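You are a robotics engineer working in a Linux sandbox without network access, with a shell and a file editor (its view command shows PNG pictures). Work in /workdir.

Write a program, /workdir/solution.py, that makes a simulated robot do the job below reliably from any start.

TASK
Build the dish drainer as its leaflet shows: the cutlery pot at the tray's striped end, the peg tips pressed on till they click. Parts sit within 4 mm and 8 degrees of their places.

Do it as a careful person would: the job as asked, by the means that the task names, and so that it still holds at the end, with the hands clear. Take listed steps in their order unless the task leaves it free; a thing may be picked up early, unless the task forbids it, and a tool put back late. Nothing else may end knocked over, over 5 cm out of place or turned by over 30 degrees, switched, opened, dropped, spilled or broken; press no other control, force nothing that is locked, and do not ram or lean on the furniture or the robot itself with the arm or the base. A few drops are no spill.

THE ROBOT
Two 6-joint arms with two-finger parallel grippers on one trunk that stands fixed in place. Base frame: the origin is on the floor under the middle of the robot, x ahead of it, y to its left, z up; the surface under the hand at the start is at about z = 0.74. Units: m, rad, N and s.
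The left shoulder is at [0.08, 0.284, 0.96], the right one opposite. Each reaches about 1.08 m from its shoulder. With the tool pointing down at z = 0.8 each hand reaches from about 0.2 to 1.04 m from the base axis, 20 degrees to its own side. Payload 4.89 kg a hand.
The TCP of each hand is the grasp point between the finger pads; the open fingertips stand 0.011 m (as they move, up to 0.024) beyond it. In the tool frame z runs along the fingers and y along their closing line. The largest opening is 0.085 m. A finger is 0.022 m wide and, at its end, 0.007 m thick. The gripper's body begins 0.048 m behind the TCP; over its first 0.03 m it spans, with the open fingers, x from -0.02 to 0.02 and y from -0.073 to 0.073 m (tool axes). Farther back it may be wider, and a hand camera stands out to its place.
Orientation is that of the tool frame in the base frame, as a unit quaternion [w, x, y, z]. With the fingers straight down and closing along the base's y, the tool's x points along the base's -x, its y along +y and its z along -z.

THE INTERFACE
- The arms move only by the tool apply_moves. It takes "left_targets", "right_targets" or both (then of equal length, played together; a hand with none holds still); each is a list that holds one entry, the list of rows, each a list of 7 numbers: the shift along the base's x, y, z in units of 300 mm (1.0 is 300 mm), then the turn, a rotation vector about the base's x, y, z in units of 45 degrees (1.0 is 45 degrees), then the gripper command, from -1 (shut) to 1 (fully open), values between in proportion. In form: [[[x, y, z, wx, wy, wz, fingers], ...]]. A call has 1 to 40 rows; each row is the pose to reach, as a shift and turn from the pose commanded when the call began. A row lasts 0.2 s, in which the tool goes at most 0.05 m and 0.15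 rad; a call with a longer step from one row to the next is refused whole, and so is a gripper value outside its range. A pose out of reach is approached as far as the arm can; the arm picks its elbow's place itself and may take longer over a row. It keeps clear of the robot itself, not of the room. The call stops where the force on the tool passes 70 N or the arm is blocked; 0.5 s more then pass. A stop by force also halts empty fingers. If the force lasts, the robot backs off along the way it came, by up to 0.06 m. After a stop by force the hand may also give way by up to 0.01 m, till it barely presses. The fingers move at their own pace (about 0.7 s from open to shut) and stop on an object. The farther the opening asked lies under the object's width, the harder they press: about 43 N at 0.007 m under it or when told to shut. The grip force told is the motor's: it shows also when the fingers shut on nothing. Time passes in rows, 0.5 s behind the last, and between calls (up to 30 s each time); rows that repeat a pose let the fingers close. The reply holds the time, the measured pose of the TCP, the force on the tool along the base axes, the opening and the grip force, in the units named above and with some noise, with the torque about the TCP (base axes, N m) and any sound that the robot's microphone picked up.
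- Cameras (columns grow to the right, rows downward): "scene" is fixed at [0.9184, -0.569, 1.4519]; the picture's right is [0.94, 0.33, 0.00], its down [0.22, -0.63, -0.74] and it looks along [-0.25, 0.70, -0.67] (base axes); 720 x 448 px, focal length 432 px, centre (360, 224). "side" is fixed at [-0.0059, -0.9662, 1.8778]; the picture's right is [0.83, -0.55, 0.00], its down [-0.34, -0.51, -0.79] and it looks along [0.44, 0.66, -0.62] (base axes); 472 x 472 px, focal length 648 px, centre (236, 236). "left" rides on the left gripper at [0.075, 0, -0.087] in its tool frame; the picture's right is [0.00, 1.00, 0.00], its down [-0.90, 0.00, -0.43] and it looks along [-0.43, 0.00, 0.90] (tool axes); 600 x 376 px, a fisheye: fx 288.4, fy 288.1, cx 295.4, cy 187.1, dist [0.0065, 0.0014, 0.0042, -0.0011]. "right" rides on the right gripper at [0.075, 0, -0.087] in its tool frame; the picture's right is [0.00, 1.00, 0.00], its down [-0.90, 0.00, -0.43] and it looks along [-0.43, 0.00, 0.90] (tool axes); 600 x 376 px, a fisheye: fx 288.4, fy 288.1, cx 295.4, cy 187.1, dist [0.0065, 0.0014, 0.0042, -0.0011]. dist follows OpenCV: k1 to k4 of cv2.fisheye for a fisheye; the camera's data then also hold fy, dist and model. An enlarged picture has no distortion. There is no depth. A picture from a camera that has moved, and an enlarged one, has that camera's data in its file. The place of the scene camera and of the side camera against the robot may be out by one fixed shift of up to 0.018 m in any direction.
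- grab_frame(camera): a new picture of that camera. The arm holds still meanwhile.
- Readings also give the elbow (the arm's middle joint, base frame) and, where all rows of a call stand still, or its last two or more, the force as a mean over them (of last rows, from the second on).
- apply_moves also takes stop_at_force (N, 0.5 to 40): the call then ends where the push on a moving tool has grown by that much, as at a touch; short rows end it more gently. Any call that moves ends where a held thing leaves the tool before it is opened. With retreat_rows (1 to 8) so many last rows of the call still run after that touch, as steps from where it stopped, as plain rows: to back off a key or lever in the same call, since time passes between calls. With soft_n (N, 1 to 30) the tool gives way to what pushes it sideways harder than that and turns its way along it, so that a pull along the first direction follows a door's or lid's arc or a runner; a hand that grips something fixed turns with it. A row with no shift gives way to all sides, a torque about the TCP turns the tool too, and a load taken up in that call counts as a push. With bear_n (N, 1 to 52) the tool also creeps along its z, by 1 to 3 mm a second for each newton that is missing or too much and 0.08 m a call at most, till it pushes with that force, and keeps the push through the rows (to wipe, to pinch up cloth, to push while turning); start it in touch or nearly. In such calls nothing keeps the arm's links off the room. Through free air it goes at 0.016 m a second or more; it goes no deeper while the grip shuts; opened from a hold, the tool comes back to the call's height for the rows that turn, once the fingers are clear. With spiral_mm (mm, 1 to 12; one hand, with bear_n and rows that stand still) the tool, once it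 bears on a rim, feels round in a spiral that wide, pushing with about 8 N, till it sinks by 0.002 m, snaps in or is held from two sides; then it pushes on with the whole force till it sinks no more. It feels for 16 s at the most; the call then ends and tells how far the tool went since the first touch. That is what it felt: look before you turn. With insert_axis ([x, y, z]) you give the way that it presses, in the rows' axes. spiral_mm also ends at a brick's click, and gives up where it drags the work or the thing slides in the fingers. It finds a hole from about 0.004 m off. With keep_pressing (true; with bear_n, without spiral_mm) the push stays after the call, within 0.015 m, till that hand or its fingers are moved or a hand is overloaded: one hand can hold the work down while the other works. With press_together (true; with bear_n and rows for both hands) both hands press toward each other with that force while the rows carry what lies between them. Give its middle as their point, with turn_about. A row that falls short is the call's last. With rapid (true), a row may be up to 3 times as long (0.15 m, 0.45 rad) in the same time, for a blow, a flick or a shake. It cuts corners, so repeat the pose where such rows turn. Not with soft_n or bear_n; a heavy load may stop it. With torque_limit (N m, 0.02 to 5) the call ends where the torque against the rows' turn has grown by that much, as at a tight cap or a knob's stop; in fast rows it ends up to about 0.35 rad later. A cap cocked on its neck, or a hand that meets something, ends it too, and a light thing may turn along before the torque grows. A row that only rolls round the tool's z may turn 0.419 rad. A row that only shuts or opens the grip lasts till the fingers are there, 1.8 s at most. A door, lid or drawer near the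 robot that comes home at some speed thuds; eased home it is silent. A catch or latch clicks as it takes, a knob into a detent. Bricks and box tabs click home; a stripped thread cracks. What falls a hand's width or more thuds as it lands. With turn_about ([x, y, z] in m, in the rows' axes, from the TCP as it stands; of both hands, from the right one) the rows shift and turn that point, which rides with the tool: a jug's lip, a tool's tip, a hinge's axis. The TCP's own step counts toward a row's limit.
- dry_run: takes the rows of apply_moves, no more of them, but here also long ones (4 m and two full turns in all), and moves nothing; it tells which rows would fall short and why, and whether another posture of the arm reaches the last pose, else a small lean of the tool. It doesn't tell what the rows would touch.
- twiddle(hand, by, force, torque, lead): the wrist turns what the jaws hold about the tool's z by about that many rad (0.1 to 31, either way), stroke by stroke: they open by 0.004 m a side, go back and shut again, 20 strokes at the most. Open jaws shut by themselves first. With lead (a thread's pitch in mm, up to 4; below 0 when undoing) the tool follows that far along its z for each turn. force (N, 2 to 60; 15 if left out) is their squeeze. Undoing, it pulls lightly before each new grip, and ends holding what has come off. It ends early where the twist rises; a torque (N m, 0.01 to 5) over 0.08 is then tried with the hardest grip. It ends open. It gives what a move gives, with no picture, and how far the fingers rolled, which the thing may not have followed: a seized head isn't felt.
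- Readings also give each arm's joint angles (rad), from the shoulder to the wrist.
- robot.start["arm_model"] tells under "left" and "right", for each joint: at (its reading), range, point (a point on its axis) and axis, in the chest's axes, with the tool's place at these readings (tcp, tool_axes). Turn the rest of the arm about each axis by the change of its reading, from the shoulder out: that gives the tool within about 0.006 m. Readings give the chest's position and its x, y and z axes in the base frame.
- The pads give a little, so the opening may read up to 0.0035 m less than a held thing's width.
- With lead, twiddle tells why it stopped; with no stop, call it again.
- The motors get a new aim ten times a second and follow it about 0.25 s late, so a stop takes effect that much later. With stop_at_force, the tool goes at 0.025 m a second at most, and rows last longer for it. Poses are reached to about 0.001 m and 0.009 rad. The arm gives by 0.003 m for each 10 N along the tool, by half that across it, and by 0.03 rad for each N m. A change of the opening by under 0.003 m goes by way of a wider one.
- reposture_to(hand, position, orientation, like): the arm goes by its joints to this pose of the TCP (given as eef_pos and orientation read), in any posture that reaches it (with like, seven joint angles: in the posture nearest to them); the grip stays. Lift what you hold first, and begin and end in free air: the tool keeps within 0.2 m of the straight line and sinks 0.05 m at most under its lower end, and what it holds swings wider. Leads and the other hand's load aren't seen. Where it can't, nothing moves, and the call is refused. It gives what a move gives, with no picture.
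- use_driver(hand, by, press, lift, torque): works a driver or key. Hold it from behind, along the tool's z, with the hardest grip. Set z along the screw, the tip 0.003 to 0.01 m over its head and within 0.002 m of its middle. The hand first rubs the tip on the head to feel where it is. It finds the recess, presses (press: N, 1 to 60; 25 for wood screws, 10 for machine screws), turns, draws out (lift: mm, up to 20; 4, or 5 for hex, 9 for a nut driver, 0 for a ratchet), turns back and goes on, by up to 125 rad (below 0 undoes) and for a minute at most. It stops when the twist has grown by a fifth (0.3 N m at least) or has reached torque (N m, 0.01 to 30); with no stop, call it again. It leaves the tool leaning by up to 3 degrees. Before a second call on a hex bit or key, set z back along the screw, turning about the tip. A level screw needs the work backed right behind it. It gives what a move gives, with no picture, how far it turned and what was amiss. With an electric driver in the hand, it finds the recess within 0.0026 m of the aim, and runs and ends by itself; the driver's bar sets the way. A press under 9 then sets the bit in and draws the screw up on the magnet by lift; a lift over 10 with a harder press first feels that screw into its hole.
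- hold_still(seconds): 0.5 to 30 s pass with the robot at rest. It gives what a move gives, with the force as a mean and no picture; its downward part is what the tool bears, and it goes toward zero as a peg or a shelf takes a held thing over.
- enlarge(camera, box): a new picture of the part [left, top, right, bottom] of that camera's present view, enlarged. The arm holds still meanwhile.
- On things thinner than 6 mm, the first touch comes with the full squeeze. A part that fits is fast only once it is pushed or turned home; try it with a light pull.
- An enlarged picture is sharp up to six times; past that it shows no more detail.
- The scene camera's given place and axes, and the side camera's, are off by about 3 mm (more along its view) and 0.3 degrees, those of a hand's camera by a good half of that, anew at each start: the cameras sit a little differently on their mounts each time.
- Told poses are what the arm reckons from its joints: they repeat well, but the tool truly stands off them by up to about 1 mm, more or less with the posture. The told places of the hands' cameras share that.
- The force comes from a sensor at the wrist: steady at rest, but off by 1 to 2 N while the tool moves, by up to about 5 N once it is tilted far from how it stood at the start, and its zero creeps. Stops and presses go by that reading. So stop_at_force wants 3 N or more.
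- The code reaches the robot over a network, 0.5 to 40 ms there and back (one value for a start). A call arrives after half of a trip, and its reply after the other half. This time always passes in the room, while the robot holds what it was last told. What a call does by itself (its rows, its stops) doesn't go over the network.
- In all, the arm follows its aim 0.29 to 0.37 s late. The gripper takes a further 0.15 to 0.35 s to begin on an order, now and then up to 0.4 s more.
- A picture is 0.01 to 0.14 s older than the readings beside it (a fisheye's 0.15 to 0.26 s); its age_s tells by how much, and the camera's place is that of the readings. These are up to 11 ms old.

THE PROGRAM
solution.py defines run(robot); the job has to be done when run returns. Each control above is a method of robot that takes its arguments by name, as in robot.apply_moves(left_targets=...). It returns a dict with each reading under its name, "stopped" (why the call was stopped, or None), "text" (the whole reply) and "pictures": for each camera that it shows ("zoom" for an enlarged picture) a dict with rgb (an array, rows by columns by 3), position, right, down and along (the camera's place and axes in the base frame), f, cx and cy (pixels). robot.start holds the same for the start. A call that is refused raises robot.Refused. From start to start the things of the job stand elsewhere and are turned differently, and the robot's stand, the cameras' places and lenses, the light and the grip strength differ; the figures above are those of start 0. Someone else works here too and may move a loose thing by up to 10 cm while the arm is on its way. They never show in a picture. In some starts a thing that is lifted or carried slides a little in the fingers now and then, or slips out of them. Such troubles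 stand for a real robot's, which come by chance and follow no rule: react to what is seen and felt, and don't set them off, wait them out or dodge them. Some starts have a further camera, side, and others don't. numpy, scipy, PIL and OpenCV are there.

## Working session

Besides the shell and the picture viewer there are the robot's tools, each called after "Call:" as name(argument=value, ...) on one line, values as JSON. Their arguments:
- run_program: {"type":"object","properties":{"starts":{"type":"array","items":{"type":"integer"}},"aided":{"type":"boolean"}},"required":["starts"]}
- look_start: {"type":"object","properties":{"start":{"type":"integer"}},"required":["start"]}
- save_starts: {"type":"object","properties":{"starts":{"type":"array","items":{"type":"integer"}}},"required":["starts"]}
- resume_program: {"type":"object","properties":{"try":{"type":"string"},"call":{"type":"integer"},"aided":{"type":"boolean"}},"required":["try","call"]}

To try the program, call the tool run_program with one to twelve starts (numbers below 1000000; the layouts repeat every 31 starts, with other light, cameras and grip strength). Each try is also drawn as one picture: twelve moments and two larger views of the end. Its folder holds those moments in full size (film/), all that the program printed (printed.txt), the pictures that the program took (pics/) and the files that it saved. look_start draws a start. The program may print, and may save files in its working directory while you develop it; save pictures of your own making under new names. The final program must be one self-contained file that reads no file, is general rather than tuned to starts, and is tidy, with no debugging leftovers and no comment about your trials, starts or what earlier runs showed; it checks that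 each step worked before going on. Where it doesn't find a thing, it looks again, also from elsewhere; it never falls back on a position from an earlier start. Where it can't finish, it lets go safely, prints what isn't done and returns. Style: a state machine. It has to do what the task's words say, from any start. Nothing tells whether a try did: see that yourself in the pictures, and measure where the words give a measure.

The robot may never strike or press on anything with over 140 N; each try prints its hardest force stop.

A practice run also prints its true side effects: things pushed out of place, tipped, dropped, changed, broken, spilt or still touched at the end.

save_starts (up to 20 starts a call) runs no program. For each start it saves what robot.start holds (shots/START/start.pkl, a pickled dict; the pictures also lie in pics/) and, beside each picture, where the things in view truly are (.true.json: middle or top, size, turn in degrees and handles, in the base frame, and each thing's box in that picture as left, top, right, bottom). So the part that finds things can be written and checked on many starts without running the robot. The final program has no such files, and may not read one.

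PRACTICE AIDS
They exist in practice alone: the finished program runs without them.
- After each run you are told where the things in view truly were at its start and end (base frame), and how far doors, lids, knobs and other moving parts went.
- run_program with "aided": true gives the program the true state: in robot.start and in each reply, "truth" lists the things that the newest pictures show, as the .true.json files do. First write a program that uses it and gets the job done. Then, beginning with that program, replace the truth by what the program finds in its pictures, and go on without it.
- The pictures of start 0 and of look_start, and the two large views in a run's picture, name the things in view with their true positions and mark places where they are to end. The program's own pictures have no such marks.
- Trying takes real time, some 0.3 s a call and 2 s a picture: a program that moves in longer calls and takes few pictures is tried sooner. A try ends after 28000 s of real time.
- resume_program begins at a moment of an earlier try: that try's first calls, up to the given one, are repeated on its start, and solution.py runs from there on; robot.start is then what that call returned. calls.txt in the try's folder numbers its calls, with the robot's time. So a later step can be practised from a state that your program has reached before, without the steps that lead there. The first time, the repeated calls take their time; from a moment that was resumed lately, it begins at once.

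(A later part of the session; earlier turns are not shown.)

Call:
run_program(starts=[1,2,5,6,7,8,9,10,12,14,20,21], aided=true)

```text
start 1: the program ran to its end; ended at 852 s after 452 calls; force stops 0; side effects: none; picture: runs/012_start1/film.png
truly, at the start (base frame, m): enamel drainer tray middle [0.551, 0.164, 0.747], turned 6.0 degrees; notched bearer middle [0.591, 0.47, 0.754], turned 73.0 degrees; drilled rail middle [0.623, 0.309, 0.753], turned -1.0 degrees; notched bearer middle [0.65, 0.572, 0.754], turned 67.0 degrees; drilled rail middle [0.727, 0.378, 0.753], turned -10.0 degrees; short peg middle [0.502, -0.108, 0.784], turned -90.0 degrees; short peg middle [0.502, -0.156, 0.784], turned -90.0 degrees; short peg middle [0.552, -0.108, 0.784], turned -90.0 degrees; short peg middle [0.552, -0.156, 0.784], turned -90.0 degrees; short peg middle [0.602, -0.108, 0.784], turned -90.0 degrees; short peg middle [0.602, -0.156, 0.784], turned -90.0 degrees; long peg middle [0.652, -0.108, 0.806], turned -90.0 degrees; long peg middle [0.652, -0.156, 0.806], turned -90.0 degrees; cutlery pot middle [0.816, -0.211, 0.782], turned -91.0 degrees; pot divider middle [0.707, -0.132, 0.793], turned -90.0 degrees; peg tip middle [0.638, -0.236, 0.749], turned 94.0 degrees
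truly, at the end (base frame, m): enamel drainer tray middle [0.551, 0.164, 0.747], turned 6.0 degrees; notched bearer middle [0.447, 0.152, 0.758], turned 6.0 degrees; drilled rail middle [0.557, 0.114, 0.769], turned 6.0 degrees; notched bearer middle [0.656, 0.175, 0.758], turned 6.0 degrees; drilled rail middle [0.546, 0.213, 0.769], turned 6.0 degrees; short peg middle [0.527, 0.11, 0.806], turned -60.0 degrees; short peg middle [0.517, 0.21, 0.806], turned -60.0 degrees; short peg middle [0.482, 0.105, 0.806], turned -60.0 degrees; short peg middle [0.472, 0.205, 0.806], turned -60.0 degrees; short peg middle [0.438, 0.101, 0.806], turned -60.0 degrees; short peg middle [0.427, 0.2, 0.806], turned -60.0 degrees; long peg middle [0.602, 0.119, 0.828], turned -75.0 degrees; long peg middle [0.591, 0.218, 0.828], turned -60.0 degrees; cutlery pot middle [0.627, 0.171, 0.824], turned 6.0 degrees; pot divider middle [0.643, 0.173, 0.837], turned -174.0 degrees; peg tip middle [0.591, 0.218, 0.889], turned 139.0 degrees
check: the rail is not where it should be.
FORCED pot 3
FORCED divider 10
seated 16 calls 452 1758s {'grab': 111, 'appl': 856, 'enla': 122}

start 2: the program ran to its end; ended at 857 s after 456 calls; force stops 0; side effects: none; picture: runs/012_start2/film.png
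truly, at the start (base frame, m): enamel drainer tray middle [0.791, 0.058, 0.747], turned -92.0 degrees; notched bearer middle [0.536, 0.103, 0.754], turned 152.0 degrees; drilled rail middle [0.753, 0.271, 0.753], turned 9.0 degrees; notched bearer middle [0.671, 0.491, 0.754], turned -118.0 degrees; drilled rail middle [0.714, 0.381, 0.753], turned -5.0 degrees; short peg middle [0.652, -0.158, 0.784], turned -90.0 degrees; short peg middle [0.652, -0.206, 0.784], turned -90.0 degrees; short peg middle [0.702, -0.158, 0.784], turned -90.0 degrees; short peg middle [0.702, -0.206, 0.784], turned -90.0 degrees; short peg middle [0.752, -0.158, 0.784], turned -90.0 degrees; short peg middle [0.752, -0.206, 0.784], turned -90.0 degrees; long peg middle [0.802, -0.158, 0.806], turned -90.0 degrees; long peg middle [0.802, -0.206, 0.806], turned -90.0 degrees; cutlery pot middle [0.777, -0.321, 0.782], turned -19.0 degrees; pot divider middle [0.857, -0.182, 0.793], turned -90.0 degrees; peg tip middle [0.586, -0.165, 0.749], turned -43.0 degrees
truly, at the end (base frame, m): enamel drainer tray middle [0.613, 0.048, 0.747], turned -91.0 degrees; notched bearer middle [0.616, 0.153, 0.758], turned 89.0 degrees; drilled rail middle [0.564, 0.05, 0.769], turned -91.0 degrees; notched bearer middle [0.611, -0.056, 0.758], turned 89.0 degrees; drilled rail middle [0.664, 0.047, 0.769], turned -91.0 degrees; short peg middle [0.565, 0.08, 0.806], turned -60.0 degrees; short peg middle [0.665, 0.077, 0.806], turned -60.0 degrees; short peg middle [0.566, 0.125, 0.806], turned -75.0 degrees; short peg middle [0.665, 0.122, 0.806], turned -60.0 degrees; short peg middle [0.566, 0.17, 0.806], turned -57.0 degrees; short peg middle [0.666, 0.167, 0.806], turned -57.0 degrees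; long peg middle [0.563, 0.005, 0.828], turned -75.0 degrees; long peg middle [0.663, 0.002, 0.828], turned -60.0 degrees; cutlery pot middle [0.611, -0.027, 0.824], turned -91.0 degrees; pot divider middle [0.611, -0.045, 0.837], turned 89.0 degrees; peg tip middle [0.563, 0.005, 0.889], turned -29.0 degrees
FORCED pot 6
FORCED divider 13
seated 16 calls 456 1719s {'grab': 106, 'appl': 837, 'enla': 121}

start 5: the program ran to its end; ended at 753 s after 420 calls; force stops 0; side effects: none; picture: runs/012_start5/film.png
truly, at the start (base frame, m): enamel drainer tray middle [0.863, -0.01, 0.747], turned -10.0 degrees; notched bearer middle [0.61, 0.34, 0.754], turned 78.0 degrees; drilled rail middle [0.859, 0.256, 0.753], turned -5.0 degrees; notched bearer middle [0.945, 0.494, 0.754], turned -102.0 degrees; drilled rail middle [0.635, 0.173, 0.753], turned -6.0 degrees; short peg middle [0.752, -0.158, 0.784], turned -90.0 degrees; short peg middle [0.752, -0.206, 0.784], turned -90.0 degrees; short peg middle [0.802, -0.158, 0.784], turned -90.0 degrees; short peg middle [0.802, -0.206, 0.784], turned -90.0 degrees; short peg middle [0.852, -0.158, 0.784], turned -90.0 degrees; short peg middle [0.852, -0.206, 0.784], turned -90.0 degrees; long peg middle [0.902, -0.158, 0.806], turned -90.0 degrees; long peg middle [0.902, -0.206, 0.806], turned -90.0 degrees; cutlery pot middle [0.936, -0.344, 0.782], turned -95.0 degrees; pot divider middle [0.957, -0.182, 0.793], turned -90.0 degrees; peg tip middle [0.704, -0.254, 0.749], turned 61.0 degrees
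truly, at the end (base frame, m): enamel drainer tray middle [0.685, 0.02, 0.747], turned -10.0 degrees; notched bearer middle [0.582, 0.038, 0.758], turned -10.0 degrees; drilled rail middle [0.693, 0.071, 0.769], turned -9.0 degrees; notched bearer middle [0.789, 0.004, 0.758], turned 170.0 degrees; drilled rail middle [0.676, -0.028, 0.769], turned -9.0 degrees; short peg middle [0.647, -0.023, 0.806], turned -76.0 degrees; short peg middle [0.664, 0.076, 0.806], turned -60.0 degrees; short peg middle [0.602, -0.016, 0.806], turned -75.0 degrees; short peg middle [0.619, 0.083, 0.806], turned -60.0 degrees; short peg middle [0.558, -0.009, 0.806], turned -75.0 degrees; short peg middle [0.575, 0.09, 0.806], turned -60.0 degrees; long peg middle [0.721, -0.035, 0.828], turned -90.0 degrees; long peg middle [0.738, 0.064, 0.828], turned -62.0 degrees; cutlery pot middle [0.76, 0.008, 0.824], turned -10.0 degrees; pot divider middle [0.776, 0.005, 0.837], turned -10.0 degrees; peg tip middle [0.738, 0.064, 0.889], turned 92.0 degrees
FORCED pot 3
FORCED divider 21
seated 16 calls 420 1569s {'grab': 105, 'appl': 805, 'enla': 117}

start 6: the program ran to its end; ended at 1021 s after 465 calls; force stops 0; side effects: none; picture: runs/012_start6/film.png
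truly, at the start (base frame, m): enamel drainer tray middle [0.641, 0.037, 0.747], turned -17.0 degrees; notched bearer middle [0.652, 0.506, 0.754], turned -63.0 degrees; drilled rail middle [0.623, 0.245, 0.753], turned -3.0 degrees; notched bearer middle [0.74, 0.378, 0.754], turned 89.0 degrees; drilled rail middle [0.646, 0.328, 0.753], turned 4.0 degrees; short peg middle [0.552, -0.158, 0.784], turned -90.0 degrees; short peg middle [0.552, -0.206, 0.784], turned -90.0 degrees; short peg middle [0.602, -0.158, 0.784], turned -90.0 degrees; short peg middle [0.602, -0.206, 0.784], turned -90.0 degrees; short peg middle [0.652, -0.158, 0.784], turned -90.0 degrees; short peg middle [0.652, -0.206, 0.784], turned -90.0 degrees; long peg middle [0.702, -0.158, 0.806], turned -90.0 degrees; long peg middle [0.702, -0.206, 0.806], turned -90.0 degrees; cutlery pot middle [0.733, -0.322, 0.782], turned 123.0 degrees; pot divider middle [0.757, -0.182, 0.793], turned -90.0 degrees; peg tip middle [0.564, -0.296, 0.749], turned 13.0 degrees
truly, at the end (base frame, m): enamel drainer tray middle [0.643, 0.014, 0.747], turned -17.0 degrees; notched bearer middle [0.743, -0.017, 0.758], turned 163.0 degrees; drilled rail middle [0.629, -0.035, 0.769], turned -17.0 degrees; notched bearer middle [0.542, 0.044, 0.758], turned -17.0 degrees; drilled rail middle [0.657, 0.061, 0.769], turned -17.0 degrees; short peg middle [0.6, -0.027, 0.806], turned -75.0 degrees; short peg middle [0.628, 0.07, 0.806], turned -75.0 degrees; short peg middle [0.557, -0.013, 0.806], turned -75.0 degrees; short peg middle [0.585, 0.083, 0.806], turned -75.0 degrees; short peg middle [0.514, 0.0, 0.806], turned -75.0 degrees; short peg middle [0.542, 0.097, 0.806], turned -73.0 degrees;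 long peg middle [0.672, -0.048, 0.828], turned -91.0 degrees; long peg middle [0.7, 0.048, 0.828], turned -60.0 degrees; cutlery pot middle [0.715, -0.008, 0.824], turned -17.0 degrees; pot divider middle [0.653, -0.114, 0.75], turned -89.0 degrees; peg tip middle [0.672, -0.048, 0.889], turned 28.0 degrees
FORCED pot 25
FORCED divider 18
grasp: the fingers did not get the divider.
approach: the divider is not where it should be.
choose: no hand can get at the divider.
Not done, still to be fitted: divider.
seated 15 calls 465 1966s {'grab': 105, 'appl': 871, 'enla': 120}

start 7: the program ran to its end; ended at 927 s after 471 calls; force stops 0; side effects: none; picture: runs/012_start7/film.png
truly, at the start (base frame, m): enamel drainer tray middle [0.818, 0.086, 0.747], turned -103.0 degrees; notched bearer middle [0.826, 0.356, 0.754], turned 89.0 degrees; drilled rail middle [1.005, 0.127, 0.753], turned 97.0 degrees; notched bearer middle [0.698, 0.454, 0.754], turned 108.0 degrees; drilled rail middle [0.776, 0.291, 0.753], turned -3.0 degrees; short peg middle [0.752, -0.158, 0.784], turned -90.0 degrees; short peg middle [0.752, -0.206, 0.784], turned -90.0 degrees; short peg middle [0.802, -0.158, 0.784], turned -90.0 degrees; short peg middle [0.802, -0.206, 0.784], turned -90.0 degrees; short peg middle [0.852, -0.158, 0.784], turned -90.0 degrees; short peg middle [0.852, -0.206, 0.784], turned -90.0 degrees; long peg middle [0.902, -0.158, 0.806], turned -90.0 degrees; long peg middle [0.902, -0.206, 0.806], turned -90.0 degrees; cutlery pot middle [0.931, -0.315, 0.782], turned -70.0 degrees; pot divider middle [0.957, -0.182, 0.793], turned -90.0 degrees; peg tip middle [0.674, -0.188, 0.749], turned -144.0 degrees
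truly, at the end (base frame, m): enamel drainer tray middle [0.621, 0.027, 0.747], turned -102.0 degrees; notched bearer middle [0.599, -0.077, 0.758], turned 78.0 degrees; drilled rail middle [0.67, 0.016, 0.769], turned -102.0 degrees; notched bearer middle [0.643, 0.129, 0.758], turned 78.0 degrees; drilled rail middle [0.572, 0.036, 0.769], turned -102.0 degrees; short peg middle [0.578, 0.065, 0.806], turned -73.0 degrees; short peg middle [0.676, 0.045, 0.806], turned -69.0 degrees; short peg middle [0.587, 0.109, 0.806], turned -73.0 degrees; short peg middle [0.685, 0.089, 0.806], turned -61.0 degrees; short peg middle [0.597, 0.153, 0.806], turned -75.0 degrees; short peg middle [0.694, 0.133, 0.806], turned -65.0 degrees; long peg middle [0.563, -0.008, 0.828], turned -75.0 degrees; long peg middle [0.661, -0.028, 0.828], turned -102.0 degrees; cutlery pot middle [0.605, -0.048, 0.824], turned -101.0 degrees; pot divider middle [0.602, -0.066, 0.837], turned -102.0 degrees; peg tip middle [0.563, -0.008, 0.889], turned -128.0 degrees
FORCED pot 8
FORCED divider 19
seated 16 calls 471 1954s {'grab': 95, 'appl': 727, 'enla': 102}

start 8: the program ran to its end; ended at 879 s after 482 calls; force stops 0; side effects: none; picture: runs/012_start8/film.png
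truly, at the start (base frame, m): enamel drainer tray middle [0.726, 0.088, 0.747], turned 21.0 degrees; notched bearer middle [0.554, 0.453, 0.754], turned 147.0 degrees; drilled rail middle [0.711, 0.318, 0.753], turned 180.0 degrees; notched bearer middle [0.896, 0.533, 0.754], turned -88.0 degrees; drilled rail middle [0.801, 0.374, 0.753], turned 1.0 degrees; short peg middle [0.652, -0.108, 0.784], turned -90.0 degrees; short peg middle [0.652, -0.156, 0.784], turned -90.0 degrees; short peg middle [0.702, -0.108, 0.784], turned -90.0 degrees; short peg middle [0.702, -0.156, 0.784], turned -90.0 degrees; short peg middle [0.752, -0.108, 0.784], turned -90.0 degrees; short peg middle [0.752, -0.156, 0.784], turned -90.0 degrees; long peg middle [0.802, -0.108, 0.806], turned -90.0 degrees; long peg middle [0.802, -0.156, 0.806], turned -90.0 degrees; cutlery pot middle [0.984, -0.214, 0.782], turned 51.0 degrees; pot divider middle [0.857, -0.132, 0.793], turned -90.0 degrees; peg tip middle [0.592, -0.09, 0.749], turned -140.0 degrees
truly, at the end (base frame, m): enamel drainer tray middle [0.626, 0.077, 0.747], turned 21.0 degrees; notched bearer middle [0.529, 0.039, 0.758], turned 21.0 degrees; drilled rail middle [0.645, 0.03, 0.769], turned 21.0 degrees; notched bearer middle [0.725, 0.115, 0.758], turned -159.0 degrees; drilled rail middle [0.609, 0.123, 0.769], turned 21.0 degrees; short peg middle [0.617, 0.02, 0.806], turned -75.0 degrees; short peg middle [0.581, 0.113, 0.806], turned -75.0 degrees; short peg middle [0.575, 0.003, 0.806], turned -74.0 degrees; short peg middle [0.539, 0.096, 0.806], turned -75.0 degrees; short peg middle [0.533, -0.014, 0.806], turned -75.0 degrees; short peg middle [0.497, 0.08, 0.806], turned -81.0 degrees; long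 peg middle [0.686, 0.047, 0.828], turned -75.0 degrees; long peg middle [0.651, 0.14, 0.828], turned -74.0 degrees; cutlery pot middle [0.698, 0.104, 0.824], turned 21.0 degrees; pot divider middle [0.713, 0.11, 0.837], turned 21.0 degrees; peg tip middle [0.686, 0.047, 0.889], turned -125.0 degrees
FORCED divider 7
seated 16 calls 482 1567s {'grab': 109, 'appl': 838, 'enla': 131}

start 9: the program ran to its end; ended at 2484 s after 1136 calls; force stops 0; side effects: none; picture: runs/012_start9/film.png
truly, at the start (base frame, m): enamel drainer tray middle [0.811, 0.089, 0.747], turned 172.0 degrees; notched bearer middle [0.808, 0.397, 0.754], turned 88.0 degrees; drilled rail middle [0.842, 0.341, 0.753], turned -4.0 degrees; notched bearer middle [1.028, 0.484, 0.754], turned 75.0 degrees; drilled rail middle [0.784, 0.57, 0.753], turned 169.0 degrees; short peg middle [0.752, -0.108, 0.784], turned -90.0 degrees; short peg middle [0.752, -0.156, 0.784], turned -90.0 degrees; short peg middle [0.802, -0.108, 0.784], turned -90.0 degrees; short peg middle [0.802, -0.156, 0.784], turned -90.0 degrees; short peg middle [0.852, -0.108, 0.784], turned -90.0 degrees; short peg middle [0.852, -0.156, 0.784], turned -90.0 degrees; long peg middle [0.902, -0.108, 0.806], turned -90.0 degrees; long peg middle [0.902, -0.156, 0.806], turned -90.0 degrees; cutlery pot middle [0.891, -0.259, 0.782], turned 150.0 degrees; pot divider middle [0.957, -0.132, 0.793], turned -90.0 degrees; peg tip middle [0.664, -0.165, 0.749], turned 66.0 degrees
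truly, at the end (base frame, m): enamel drainer tray middle [0.61, 0.06, 0.747], turned 172.0 degrees; notched bearer middle [0.714, 0.046, 0.758], turned -8.0 degrees; drilled rail middle [0.616, 0.109, 0.769], turned 172.0 degrees; notched bearer middle [0.506, 0.073, 0.758], turned -8.0 degrees; drilled rail middle [0.603, 0.01, 0.769], turned 172.0 degrees; short peg middle [0.752, -0.108, 0.784], turned -90.0 degrees; short peg middle [0.752, -0.156, 0.784], turned -90.0 degrees; short peg middle [0.802, -0.108, 0.784], turned -90.0 degrees; short peg middle [0.802, -0.156, 0.784], turned -90.0 degrees; short peg middle [0.852, -0.108, 0.784], turned -90.0 degrees; short peg middle [0.852, -0.156, 0.784], turned -90.0 degrees; long peg middle [0.572, 0.115, 0.828], turned -75.0 degrees; long peg middle [0.558, 0.016, 0.828], turned -75.0 degrees; cutlery pot middle [0.534, 0.069, 0.824], turned 172.0 degrees; pot divider middle [0.675, 0.051, 0.786], turned 172.0 degrees; peg tip middle [0.572, 0.115, 0.889], turned 90.0 degrees
FORCED tip 14
FORCED divider 21
confirm: the divider does not show.
Not done, still to be fitted: divider, short peg, 
seated 9 calls 1136 3362s {'grab': 144, 'appl': 1475, 'enla': 319}

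start 10: the program ran to its end; ended at 852 s after 455 calls; force stops 0; side effects: none; picture: runs/012_start10/film.png
truly, at the start (base frame, m): enamel drainer tray middle [0.884, 0.05, 0.747], turned -96.0 degrees; notched bearer middle [0.952, 0.415, 0.754], turned -90.0 degrees; drilled rail middle [0.706, 0.255, 0.753], turned -3.0 degrees; notched bearer middle [0.681, 0.491, 0.754], turned -122.0 degrees; drilled rail middle [0.868, 0.34, 0.753], turned 3.0 degrees; short peg middle [0.752, -0.158, 0.784], turned -90.0 degrees; short peg middle [0.752, -0.206, 0.784], turned -90.0 degrees; short peg middle [0.802, -0.158, 0.784], turned -90.0 degrees; short peg middle [0.802, -0.206, 0.784], turned -90.0 degrees; short peg middle [0.852, -0.158, 0.784], turned -90.0 degrees; short peg middle [0.852, -0.206, 0.784], turned -90.0 degrees; long peg middle [0.902, -0.158, 0.806], turned -90.0 degrees; long peg middle [0.902, -0.206, 0.806], turned -90.0 degrees; cutlery pot middle [0.842, -0.33, 0.782], turned -1.0 degrees; pot divider middle [0.957, -0.182, 0.793], turned -90.0 degrees; peg tip middle [0.652, -0.236, 0.749], turned -26.0 degrees
truly, at the end (base frame, m): enamel drainer tray middle [0.626, 0.029, 0.747], turned -95.0 degrees; notched bearer middle [0.618, -0.075, 0.758], turned 85.0 degrees; drilled rail middle [0.578, 0.033, 0.769], turned -95.0 degrees; notched bearer middle [0.637, 0.134, 0.758], turned 85.0 degrees; drilled rail middle [0.677, 0.025, 0.769], turned -95.0 degrees; short peg middle [0.581, 0.063, 0.806], turned -74.0 degrees; short peg middle [0.68, 0.055, 0.806], turned -60.0 degrees; short peg middle [0.585, 0.108, 0.806], turned -75.0 degrees; short peg middle [0.684, 0.1, 0.806], turned -60.0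 degrees; short peg middle [0.589, 0.152, 0.806], turned -75.0 degrees; short peg middle [0.688, 0.144, 0.806], turned -61.0 degrees; long peg middle [0.574, -0.012, 0.828], turned -75.0 degrees; long peg middle [0.673, -0.02, 0.828], turned -59.0 degrees; cutlery pot middle [0.62, -0.046, 0.824], turned -95.0 degrees; pot divider middle [0.618, -0.062, 0.837], turned -95.0 degrees; peg tip middle [0.574, -0.012, 0.889], turned 4.0 degrees
FORCED divider 9
grasp: the fingers did not get the divider.
approach: the divider is not where it should be.
seated 16 calls 455 1572s {'grab': 108, 'appl': 872, 'enla': 115}

start 12: the program ran to its end; ended at 1095 s after 520 calls; force stops 0; side effects: none; picture: runs/012_start12/film.png
truly, at the start (base frame, m): enamel drainer tray middle [0.79, 0.079, 0.747], turned -158.0 degrees; notched bearer middle [0.678, 0.39, 0.754], turned -85.0 degrees; drilled rail middle [0.848, 0.276, 0.753], turned 6.0 degrees; notched bearer middle [0.82, 0.46, 0.754], turned -90.0 degrees; drilled rail middle [0.833, 0.342, 0.753], turned 180.0 degrees; short peg middle [0.702, -0.158, 0.784], turned -90.0 degrees; short peg middle [0.702, -0.206, 0.784], turned -90.0 degrees; short peg middle [0.752, -0.158, 0.784], turned -90.0 degrees; short peg middle [0.752, -0.206, 0.784], turned -90.0 degrees; short peg middle [0.802, -0.158, 0.784], turned -90.0 degrees; short peg middle [0.802, -0.206, 0.784], turned -90.0 degrees; long peg middle [0.852, -0.158, 0.806], turned -90.0 degrees; long peg middle [0.852, -0.206, 0.806], turned -90.0 degrees; cutlery pot middle [0.802, -0.305, 0.782], turned 130.0 degrees; pot divider middle [0.907, -0.182, 0.793], turned -90.0 degrees; peg tip middle [0.535, -0.216, 0.749],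 turned -55.0 degrees
truly, at the end (base frame, m): enamel drainer tray middle [0.61, 0.083, 0.747], turned -166.0 degrees; notched bearer middle [0.712, 0.108, 0.758], turned -166.0 degrees; drilled rail middle [0.599, 0.131, 0.769], turned -166.0 degrees; notched bearer middle [0.508, 0.057, 0.758], turned -166.0 degrees; drilled rail middle [0.622, 0.034, 0.769], turned -166.0 degrees; short peg middle [0.627, 0.139, 0.806], turned -151.0 degrees; short peg middle [0.651, 0.041, 0.806], turned -65.0 degrees; short peg middle [0.671, 0.15, 0.806], turned -80.0 degrees; short peg middle [0.694, 0.052, 0.806], turned -65.0 degrees; short peg middle [0.715, 0.16, 0.806], turned -80.0 degrees; short peg middle [0.738, 0.063, 0.806], turned -65.0 degrees; long peg middle [0.551, 0.123, 0.829], turned -87.0 degrees; long peg middle [0.578, 0.023, 0.828], turned -85.0 degrees; cutlery pot middle [0.536, 0.064, 0.824], turned -167.0 degrees; pot divider middle [0.572, -0.061, 0.742], turned 118.0 degrees; peg tip middle [0.548, 0.125, 0.889], turned -66.0 degrees
FORCED divider 16
grasp: the fingers did not get the divider.
approach: the divider is not where it should be.
choose: no hand can get at the divider.
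carry: the tray is not where it should be.
unload: the short peg is not where it should be.
Not done, still to be fitted: divider.
seated 15 calls 520 1943s {'grab': 125, 'appl': 873, 'enla': 130}

start 14: the program ran to its end; ended at 1545 s after 632 calls; force stops 0; side effects: none; picture: runs/012_start14/film.png
truly, at the start (base frame, m): enamel drainer tray middle [0.78, 0.035, 0.747], turned -171.0 degrees; notched bearer middle [0.852, 0.392, 0.754], turned -91.0 degrees; drilled rail middle [0.764, 0.228, 0.753], turned 6.0 degrees; notched bearer middle [0.871, 0.461, 0.754], turned 85.0 degrees; drilled rail middle [0.867, 0.323, 0.753], turned 171.0 degrees; short peg middle [0.752, -0.158, 0.784], turned -90.0 degrees; short peg middle [0.752, -0.206, 0.784], turned -90.0 degrees; short peg middle [0.802, -0.158, 0.784], turned -90.0 degrees; short peg middle [0.802, -0.206, 0.784], turned -90.0 degrees; short peg middle [0.852, -0.158, 0.784], turned -90.0 degrees; short peg middle [0.852, -0.206, 0.784], turned -90.0 degrees; long peg middle [0.902, -0.158, 0.806], turned -90.0 degrees; long peg middle [0.902, -0.206, 0.806], turned -90.0 degrees; cutlery pot middle [0.869, -0.322, 0.782], turned -73.0 degrees; pot divider middle [0.957, -0.182, 0.793], turned -90.0 degrees; peg tip middle [0.706, -0.238, 0.749], turned -173.0 degrees
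truly, at the end (base frame, m): enamel drainer tray middle [0.645, -0.004, 0.747], turned -167.0 degrees; notched bearer middle [0.747, 0.021, 0.758], turned -167.0 degrees; drilled rail middle [0.634, 0.045, 0.769], turned -167.0 degrees; notched bearer middle [0.543, -0.028, 0.758], turned 13.0 degrees; drilled rail middle [0.656, -0.052, 0.769], turned -166.0 degrees; short peg middle [0.752, -0.158, 0.784], turned -90.0 degrees; short peg middle [0.752, -0.206, 0.784], turned -90.0 degrees; short peg middle [0.802, -0.158, 0.784], turned -90.0 degrees; short peg middle [0.802, -0.206, 0.784], turned -90.0 degrees; short peg middle [0.852, -0.158, 0.784], turned -90.0 degrees; short peg middle [0.852, -0.206, 0.784], turned -90.0 degrees; long peg middle [0.591, 0.035, 0.828], turned -70.0 degrees; long peg middle [0.612, -0.062, 0.828], turned -71.0 degrees; cutlery pot middle [0.572, -0.02, 0.824], turned -168.0 degrees; pot divider middle [0.778, -0.099, 0.75], turned -102.0 degrees; peg tip middle [0.591, 0.035, 0.889], turned -139.0 degrees
check: the tray is not where it should be.
FORCED pot 10
FORCED divider 11
grasp: the fingers did not get the divider.
approach: the divider is not where it should be.
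confirm: the divider does not show.
Not done, still to be fitted: divider, short peg, 
seated 9 calls 632 2546s {'grab': 134, 'appl': 974, 'enla': 140}

start 20: the program ran to its end; ended at 866 s after 468 calls; force stops 0; side effects: none; picture: runs/012_start20/film.png
truly, at the start (base frame, m): enamel drainer tray middle [0.681, 0.031, 0.747], turned -169.0 degrees; notched bearer middle [0.5, 0.536, 0.754], turned -76.0 degrees; drilled rail middle [0.504, 0.273, 0.753], turned 3.0 degrees; notched bearer middle [0.695, 0.42, 0.754], turned -101.0 degrees; drilled rail middle [0.563, 0.199, 0.753], turned -177.0 degrees; short peg middle [0.552, -0.158, 0.784], turned -90.0 degrees; short peg middle [0.552, -0.206, 0.784], turned -90.0 degrees; short peg middle [0.602, -0.158, 0.784], turned -90.0 degrees; short peg middle [0.602, -0.206, 0.784], turned -90.0 degrees; short peg middle [0.652, -0.158, 0.784], turned -90.0 degrees; short peg middle [0.652, -0.206, 0.784], turned -90.0 degrees; long peg middle [0.702, -0.158, 0.806], turned -90.0 degrees; long peg middle [0.702, -0.206, 0.806], turned -90.0 degrees; cutlery pot middle [0.759, -0.303, 0.782], turned 60.0 degrees; pot divider middle [0.757, -0.182, 0.793], turned -90.0 degrees; peg tip middle [0.478, -0.252, 0.749], turned -2.0 degrees
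truly, at the end (base frame, m): enamel drainer tray middle [0.622, 0.012, 0.747], turned -169.0 degrees; notched bearer middle [0.725, 0.032, 0.758], turned -169.0 degrees; drilled rail middle [0.632, -0.037, 0.769], turned -169.0 degrees; notched bearer middle [0.519, -0.008, 0.758], turned -169.0 degrees; drilled rail middle [0.612, 0.061, 0.769], turned -169.0 degrees; short peg middle [0.642, 0.067, 0.806], turned -75.0 degrees; short peg middle [0.661, -0.031, 0.806], turned -90.0 degrees; short peg middle [0.686, 0.075, 0.806], turned -75.0 degrees; short peg middle [0.705, -0.023, 0.806], turned -90.0 degrees; short peg middle [0.73, 0.084, 0.806], turned -61.0 degrees; short peg middle [0.749, -0.014, 0.806], turned -90.0 degrees; long peg middle [0.568, 0.052, 0.828], turned -74.0 degrees; long peg middle [0.588, -0.046, 0.828], turned -60.0 degrees; cutlery pot middle [0.548, -0.003, 0.824], turned -169.0 degrees; pot divider middle [0.532, -0.007, 0.837], turned 11.0 degrees; peg tip middle [0.568, 0.052, 0.889], turned 66.0 degrees
FORCED pot 4
FORCED tip 9
FORCED divider 3
seated 16 calls 468 1758s {'grab': 111, 'appl': 818, 'enla': 129}

start 21: the program ran to its end; ended at 777 s after 441 calls; force stops 0; side effects: none; picture: runs/012_start21/film.png
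truly, at the start (base frame, m): enamel drainer tray middle [0.793, 0.064, 0.747], turned -82.0 degrees; notched bearer middle [0.865, 0.375, 0.754], turned 74.0 degrees; drilled rail middle [0.781, 0.273, 0.753], turned -1.0 degrees; notched bearer middle [0.555, 0.354, 0.754], turned -2.0 degrees; drilled rail middle [0.574, 0.091, 0.753], turned -87.0 degrees; short peg middle [0.652, -0.158, 0.784], turned -90.0 degrees; short peg middle [0.652, -0.206, 0.784], turned -90.0 degrees; short peg middle [0.702, -0.158, 0.784], turned -90.0 degrees; short peg middle [0.702, -0.206, 0.784], turned -90.0 degrees; short peg middle [0.752, -0.158, 0.784], turned -90.0 degrees; short peg middle [0.752, -0.206, 0.784], turned -90.0 degrees; long peg middle [0.802, -0.158, 0.806], turned -90.0 degrees; long peg middle [0.802, -0.206, 0.806], turned -90.0 degrees; cutlery pot middle [0.977, -0.349, 0.782], turned -97.0 degrees; pot divider middle [0.857, -0.182, 0.793], turned -90.0 degrees; peg tip middle [0.726, -0.337, 0.749], turned -81.0 degrees
truly, at the end (base frame, m): enamel drainer tray middle [0.633, 0.037, 0.747], turned -82.0 degrees; notched bearer middle [0.65, -0.067, 0.758], turned 99.0 degrees; drilled rail middle [0.683, 0.045, 0.769], turned -81.0 degrees; notched bearer middle [0.618, 0.141, 0.758], turned -81.0 degrees; drilled rail middle [0.585, 0.029, 0.769], turned -81.0 degrees; short peg middle [0.58, 0.058, 0.806], turned -58.0 degrees; short peg middle [0.679, 0.075, 0.806], turned -60.0 degrees; short peg middle [0.573, 0.104, 0.806], turned -75.0 degrees; short peg middle [0.672, 0.119, 0.806], turned -61.0 degrees; short peg middle [0.567, 0.148, 0.806], turned -60.0 degrees; short peg middle [0.666, 0.164, 0.806], turned -60.0 degrees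; long peg middle [0.591, -0.016, 0.828], turned -75.0 degrees; long peg middle [0.69, 0.0, 0.828], turned -61.0 degrees; cutlery pot middle [0.644, -0.038, 0.824], turned -81.0 degrees; pot divider middle [0.647, -0.054, 0.837], turned -81.0 degrees; peg tip middle [0.69, 0.0, 0.889], turned -51.0 degrees
draw_tray: the fingers did not get the tray.
approach: the tray is not where it should be.
FORCED pot 17
seated 16 calls 441 1651s {'grab': 104, 'appl': 738, 'enla': 117}
```

```bash
cd /workdir && for s in 6 12; do echo "== $s"; awk '/FORCED divider/{f=1} f' runs/012_start$s/log.txt | grep -v "^     c" | head -42 | cut -c1-200; done
```

```text
== 6
PRINT FORCED divider 18
PRINT Setback in carry: the divider has slipped out of the fingers.
RECOVER divider
RESUME divider
SEARCH divider
   gone v88 divider False 0.19 143/386
   gone v88 divider False 0.43 164/419
   gone v88 divider True 0.19 334/418
   find#10 v88 divider 19 [ 601.1 -102.5  747.1] r[98.7 -9.8 85.2] 11.7s
CONFIRM divider
   confirm#61 v91 divider starts 12 share 0.98 n365 [ 600.7 -102.4  747.4] r[ 98.8 -10.7  85.6]
RESUME divider
CHOOSE 
   plan divider right cost 16.9 grip [ 0.  0. 64.] tilt 20 set_aside 60.3s goal [474.4 -75.5 746. ] r[-60.  -0.  90.]
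APPROACH divider
   track#62 v93 divider(1) share 0.99 n294 d[ 0.6  0.3 -0.7] t[-0.4 -0.5 -0.1] -> [ 601.3 -102.   746.3] r[ 98.7 -10.3  85.2]
GRASP divider
PRINT Setback in grasp: the fingers did not get the divider.
RECOVER divider
RESUME divider
CHOOSE 
   plan divider right cost 17.8 grip [ 0.  0. 10.] tilt 18 set_aside 85.0s goal [ 389.6 -124.5  746. ] r[120.   0.  90.]
APPROACH divider
   track#63 v95 divider(1) None
PRINT Setback in approach: the divider is not where it should be.
RECOVER divider
RESUME divider
SEARCH divider
   gone v98 divider True 0.42 402/403
   find#11 v98 divider 15 [ 600.  -115.4  747.1] r[ 90.7 -11.5  86.4] 6.7s
CONFIRM divider
   confirm#64 v101 divider starts 5 share 0.88 n303 [ 697.7 -115.5  753.1] r[-89.2  11.8  93.5]
RESUME divider
CHOOSE 
PRINT Setback in choose: no hand can get at the divider.
RECOVER divider
RESUME divider
SEARCH divider
   gone v104 divider False 1.00 272/393
   find#12 v104 divider 13 [ 697.7 -115.2  754. ] r[-89.   14.8  93.7] 4.5s
CONFIRM divider
   confirm#65 v107 divider starts 8 share 0.91 n287 [ 698.  -114.9  753.7] r[-89.1  11.9  94.1]
== 12
PRINT FORCED divider 16
PRINT Setback in carry: the divider has slipped out of the fingers.
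RECOVER divider
RESUME divider
SEARCH divider
   gone v84 divider False 0.11 69/359
   gone v84 divider False 0.32 184/419
   gone v84 divider False 0.00 0/0
   find#9 v84 divider 21 [ 559.6 -167.6  743.7] r[115.7  -0.9  90.2] 29.1s
CONFIRM divider
   confirm#61 v87 divider starts 12 share 1.00 n335 [ 560.2 -167.9  742.8] r[116.3  -0.4  90.2]
RESUME divider
CHOOSE 
   plan divider right cost 8.5 grip [ 0.  0. 64.] tilt 15 set_aside 60.3s goal [ 539.6 -215.5  746. ] r[60.  0. 90.]
APPROACH divider
   track#62 v89 divider(1) share 0.99 n294 d[ 0.7 -0.2  0.1] t[ 0.6 -0.1 -0. ] -> [ 560.9 -168.   742.5] r[116.3  -0.9  89.8]
GRASP divider
PRINT Setback in grasp: the fingers did not get the divider.
RECOVER divider
RESUME divider
CHOOSE 
   plan divider right cost 8.8 grip [ 0.  0. 64.] tilt 16 set_aside 48.1s goal [ 539.6 -215.5  746. ] r[60.  0. 90.]
APPROACH divider
   track#63 v91 divider(1) None
PRINT Setback in approach: the divider is not where it should be.
RECOVER divider
RESUME divider
SEARCH divider
   gone v94 divider True 0.17 299/397
   find#10 v94 divider 4 [ 547.6 -139.9  742.8] r[111.9  -1.1  89.6] 17.0s
CONFIRM divider
   confirm#64 v97 divider starts 4 share 1.00 n147 [ 639.1 -103.   741.5] r[111.7   1.2 -89.7]
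RESUME divider
CHOOSE 
   plan divider right cost 21.5 grip [ 0.  0. 34.] tilt 33 set_aside 55.6s goal [ 539.6 -215.5  746. ] r[60.  0. 90.]
APPROACH divider
   track#65 v99 divider(1) share 0.97 n174 d[0.7 0.  0.9] t[ 2.8  0.2 -0.2] -> [ 639.9 -103.2  743.2] r[111.5  -1.5 -90.5]
GRASP divider
PRINT Setback in grasp: the fingers did not get the divider.
RECOVER divider
RESUME divider
CHOOSE 
```

```bash
cd /workdir && for s in 6 12 14 10; do echo "== $s"; awk '/FORCED divider/{f=1} f' runs/012_start$s/log.txt | awk '/^GRASP divider/{n++; g=1} /^RECOVER|^SET_ASIDE|^CARRY/{g=0} g&&n<=3' | cut -c1-170; done; cat dev/vw.py; python dev/vw.py 0.8 6:92 6:93 6:94 12:88 12:89 12:90
```

```text
== 6
GRASP divider
     c270 t543 r n4  [650.  -90.8 803.6] F [0.8 1.  0.7] w62.9 g0
     c271 t545 r n8 stop_a=8 [660.9 -93.7 776.8] F [0.9 1.4 2.5] w63.2 g0
     c272 t547 r n4  [660.5 -91.3 780.9] F [1.1 6.1 9.7] w7.1 g20
PRINT Setback in grasp: the fingers did not get the divider.
GRASP divider
     c459 t991 r n4  [ 586.9 -104.9  802.1] F [1.2 1.4 1.3] w62.9 g0
     c460 t994 r n8 stop_a=8 [ 603.6 -110.7  777.8] F [0.5 0.2 2.1] w62.9 g0
     c461 t996 r n4  [600.2 -95.9 789.2] F [-6.6 36.4 22.8] w6.5 g20
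PRINT Setback in grasp: the fingers did not get the divider.
== 12
GRASP divider
     c258 t477 r n4  [ 622.4 -150.4  798.9] F [ 0.5 -1.   0.3] w63.2 g0
     c259 t479 r n8 stop_a=8 [ 619.9 -142.9  769.2] F [ 0.5 -0.8  0. ] w63.2 g0
     c260 t482 r n4  [ 619.4 -142.4  769.3] F [ 0.4 -0.9  0. ] w0.0 g24
PRINT Setback in grasp: the fingers did not get the divider.
GRASP divider
     c286 t568 r n4  [ 623.6 -141.5  802.5] F [-0.2 -1.1  0.1] w63.2 g0
     c287 t570 r n8 stop_a=8 [ 615.2 -126.5  778.2] F [ 0.5 -1.1  0. ] w63.2 g0
     c288 t572 r n4  [ 615.1 -126.7  778.2] F [ 0.4 -1.  -0.4] w0.0 g24
PRINT Setback in grasp: the fingers did not get the divider.
GRASP divider
     c484 t959 r n4  [631.3 -97.8 797.5] F [ 0.2 -1.   0. ] w63.7 g0
     c485 t961 r n8 stop_a=8 [626.7 -89.1 769.4] F [ 0.6 -1.2  0.1] w63.7 g0
     c486 t963 r n4  [626.7 -89.5 769.6] F [ 0.4 -1.4 -0.1] w0.0 g21
PRINT Setback in grasp: the fingers did not get the divider.
== 14
GRASP divider
     c350 t697 r n4  [ 697.9 -121.5  802.5] F [-2.  -0.7 -0.2] w63.2 g0
     c351 t699 r n8 stop_a=8 [ 716.  -118.7  779.5] F [-1.5  0.4 -0.5] w63.2 g0
     c352 t702 r n4  [ 716.1 -118.6  779.5] F [-1.4  0.  -1. ] w0.0 g17
PRINT Setback in grasp: the fingers did not get the divider.
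GRASP divider
     c358 t723 r n4  [ 715.  -136.1  801.5] F [-1.9 -0.5  0. ] w63.7 g0
     c359 t725 r n8 stop_a=8 [ 722.3 -121.8  776.3] F [-2.  -1.   0.4] w63.7 g0
     c360 t728 r n4  [ 722.5 -121.   776.3] F [-2.4 -0.5 -0.1] w0.0 g14
PRINT Setback in grasp: the fingers did not get the divider.
GRASP divider
     c626 t1530 r n4  [ 728.3 -107.3  815.2] F [-1.1 -0.1 -0.2] w63.2 g0
     c627 t1533 r n8 stop_a=8 [735.8 -95.8 788.7] F [-2.1 -0.7 -0.5] w63.2 g0
     c628 t1535 r n4  [735.8 -95.8 787.5] F [-1.4 -0.8 -0.4] w0.0 g16
PRINT Setback in grasp: the fingers did not get the divider.
WITHDRAW divider
     c629 t1537 r n4  [735.8 -95.8 787.5] F [-1.5 -0.9 -0.1] w12.7 g0
     c630 t1539 r n6  [ 722.6 -114.4  832.7] F [-1.2  0.   0.3] w12.7 g0
     c631 t1544 r n22  [ 419.6 -280.  1359.6] F [ 0.5 -0.2 -0.2] w12.7 g0
     c632 t1545 r n3  [ 419.8 -280.  1359.9] F [0.1 0.  0. ] w12.7 g0
REPORT divider
PRINT Not done, still to be fitted: divider, short peg, short peg, short peg, short peg, short peg, short peg.
== 10
GRASP divider
     c259 t489 r n4  [776.    9.6 792.7] F [0.6 0.3 0.3] w63.3 g0
     c260 t491 r n8 stop_a=8 [776.2  10.  763. ] F [0.3 0.  0.5] w63.3 g0
     c261 t494 r n4  [776.5  10.7 767.3] F [-2.4  1.5  9.5] w0.0 g13
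PRINT Setback in grasp: the fingers did not get the divider.
GRASP divider
     c288 t574 r n4  [802.2 -66.5 791.7] F [1.1 0.2 0. ] w63.3 g0
     c289 t576 r n8 stop_a=8 [802.2 -66.8 762.5] F [0.4 0.1 0.6] w63.3 g0
     c290 t578 r n4  [802.3 -66.7 762.6] F [0.3 0.3 0.5] w50.0 g22
     c291 t580 r n7  [802.4 -66.7 792.1] F [ 0.4  0.4 -0.4] w50.0 g23
GRASP divider
     c304 t605 r n4  [ 574.2 -187.8  786.1] F [-0.1 -0.8  0.9] w63.6 g0
     c305 t607 r n8 stop_a=8 [ 591.4 -196.4  762.5] F [-0.4 -0.5  0.8] w63.6 g0
     c306 t610 r n4  [ 590.9 -196.4  763.1] F [-0.5 -1.5  3.7] w50.0 g22
     c307 t612 r n7  [ 590.9 -196.4  792. ] F [ 0.2 -0.7  0.8] w50.0 g22
# vw.py scale RUN:view ... -> view/a.png
import sys;sys.path.insert(0,'/workdir/dev')
from lib import *
sc=float(sys.argv[1]);ims=[]
for a in sys.argv[2:]:
    r,n=a.split(':');im=overlay(vload(r,int(n)),[],(),sc);cv2.putText(im,a,(4,16),0,0.55,(255,0,255),1);ims.append(im)
n=int(1850/(600*sc));stack([row(ims[i:i+n]) for i in range(0,len(ims),n)],'a')
```

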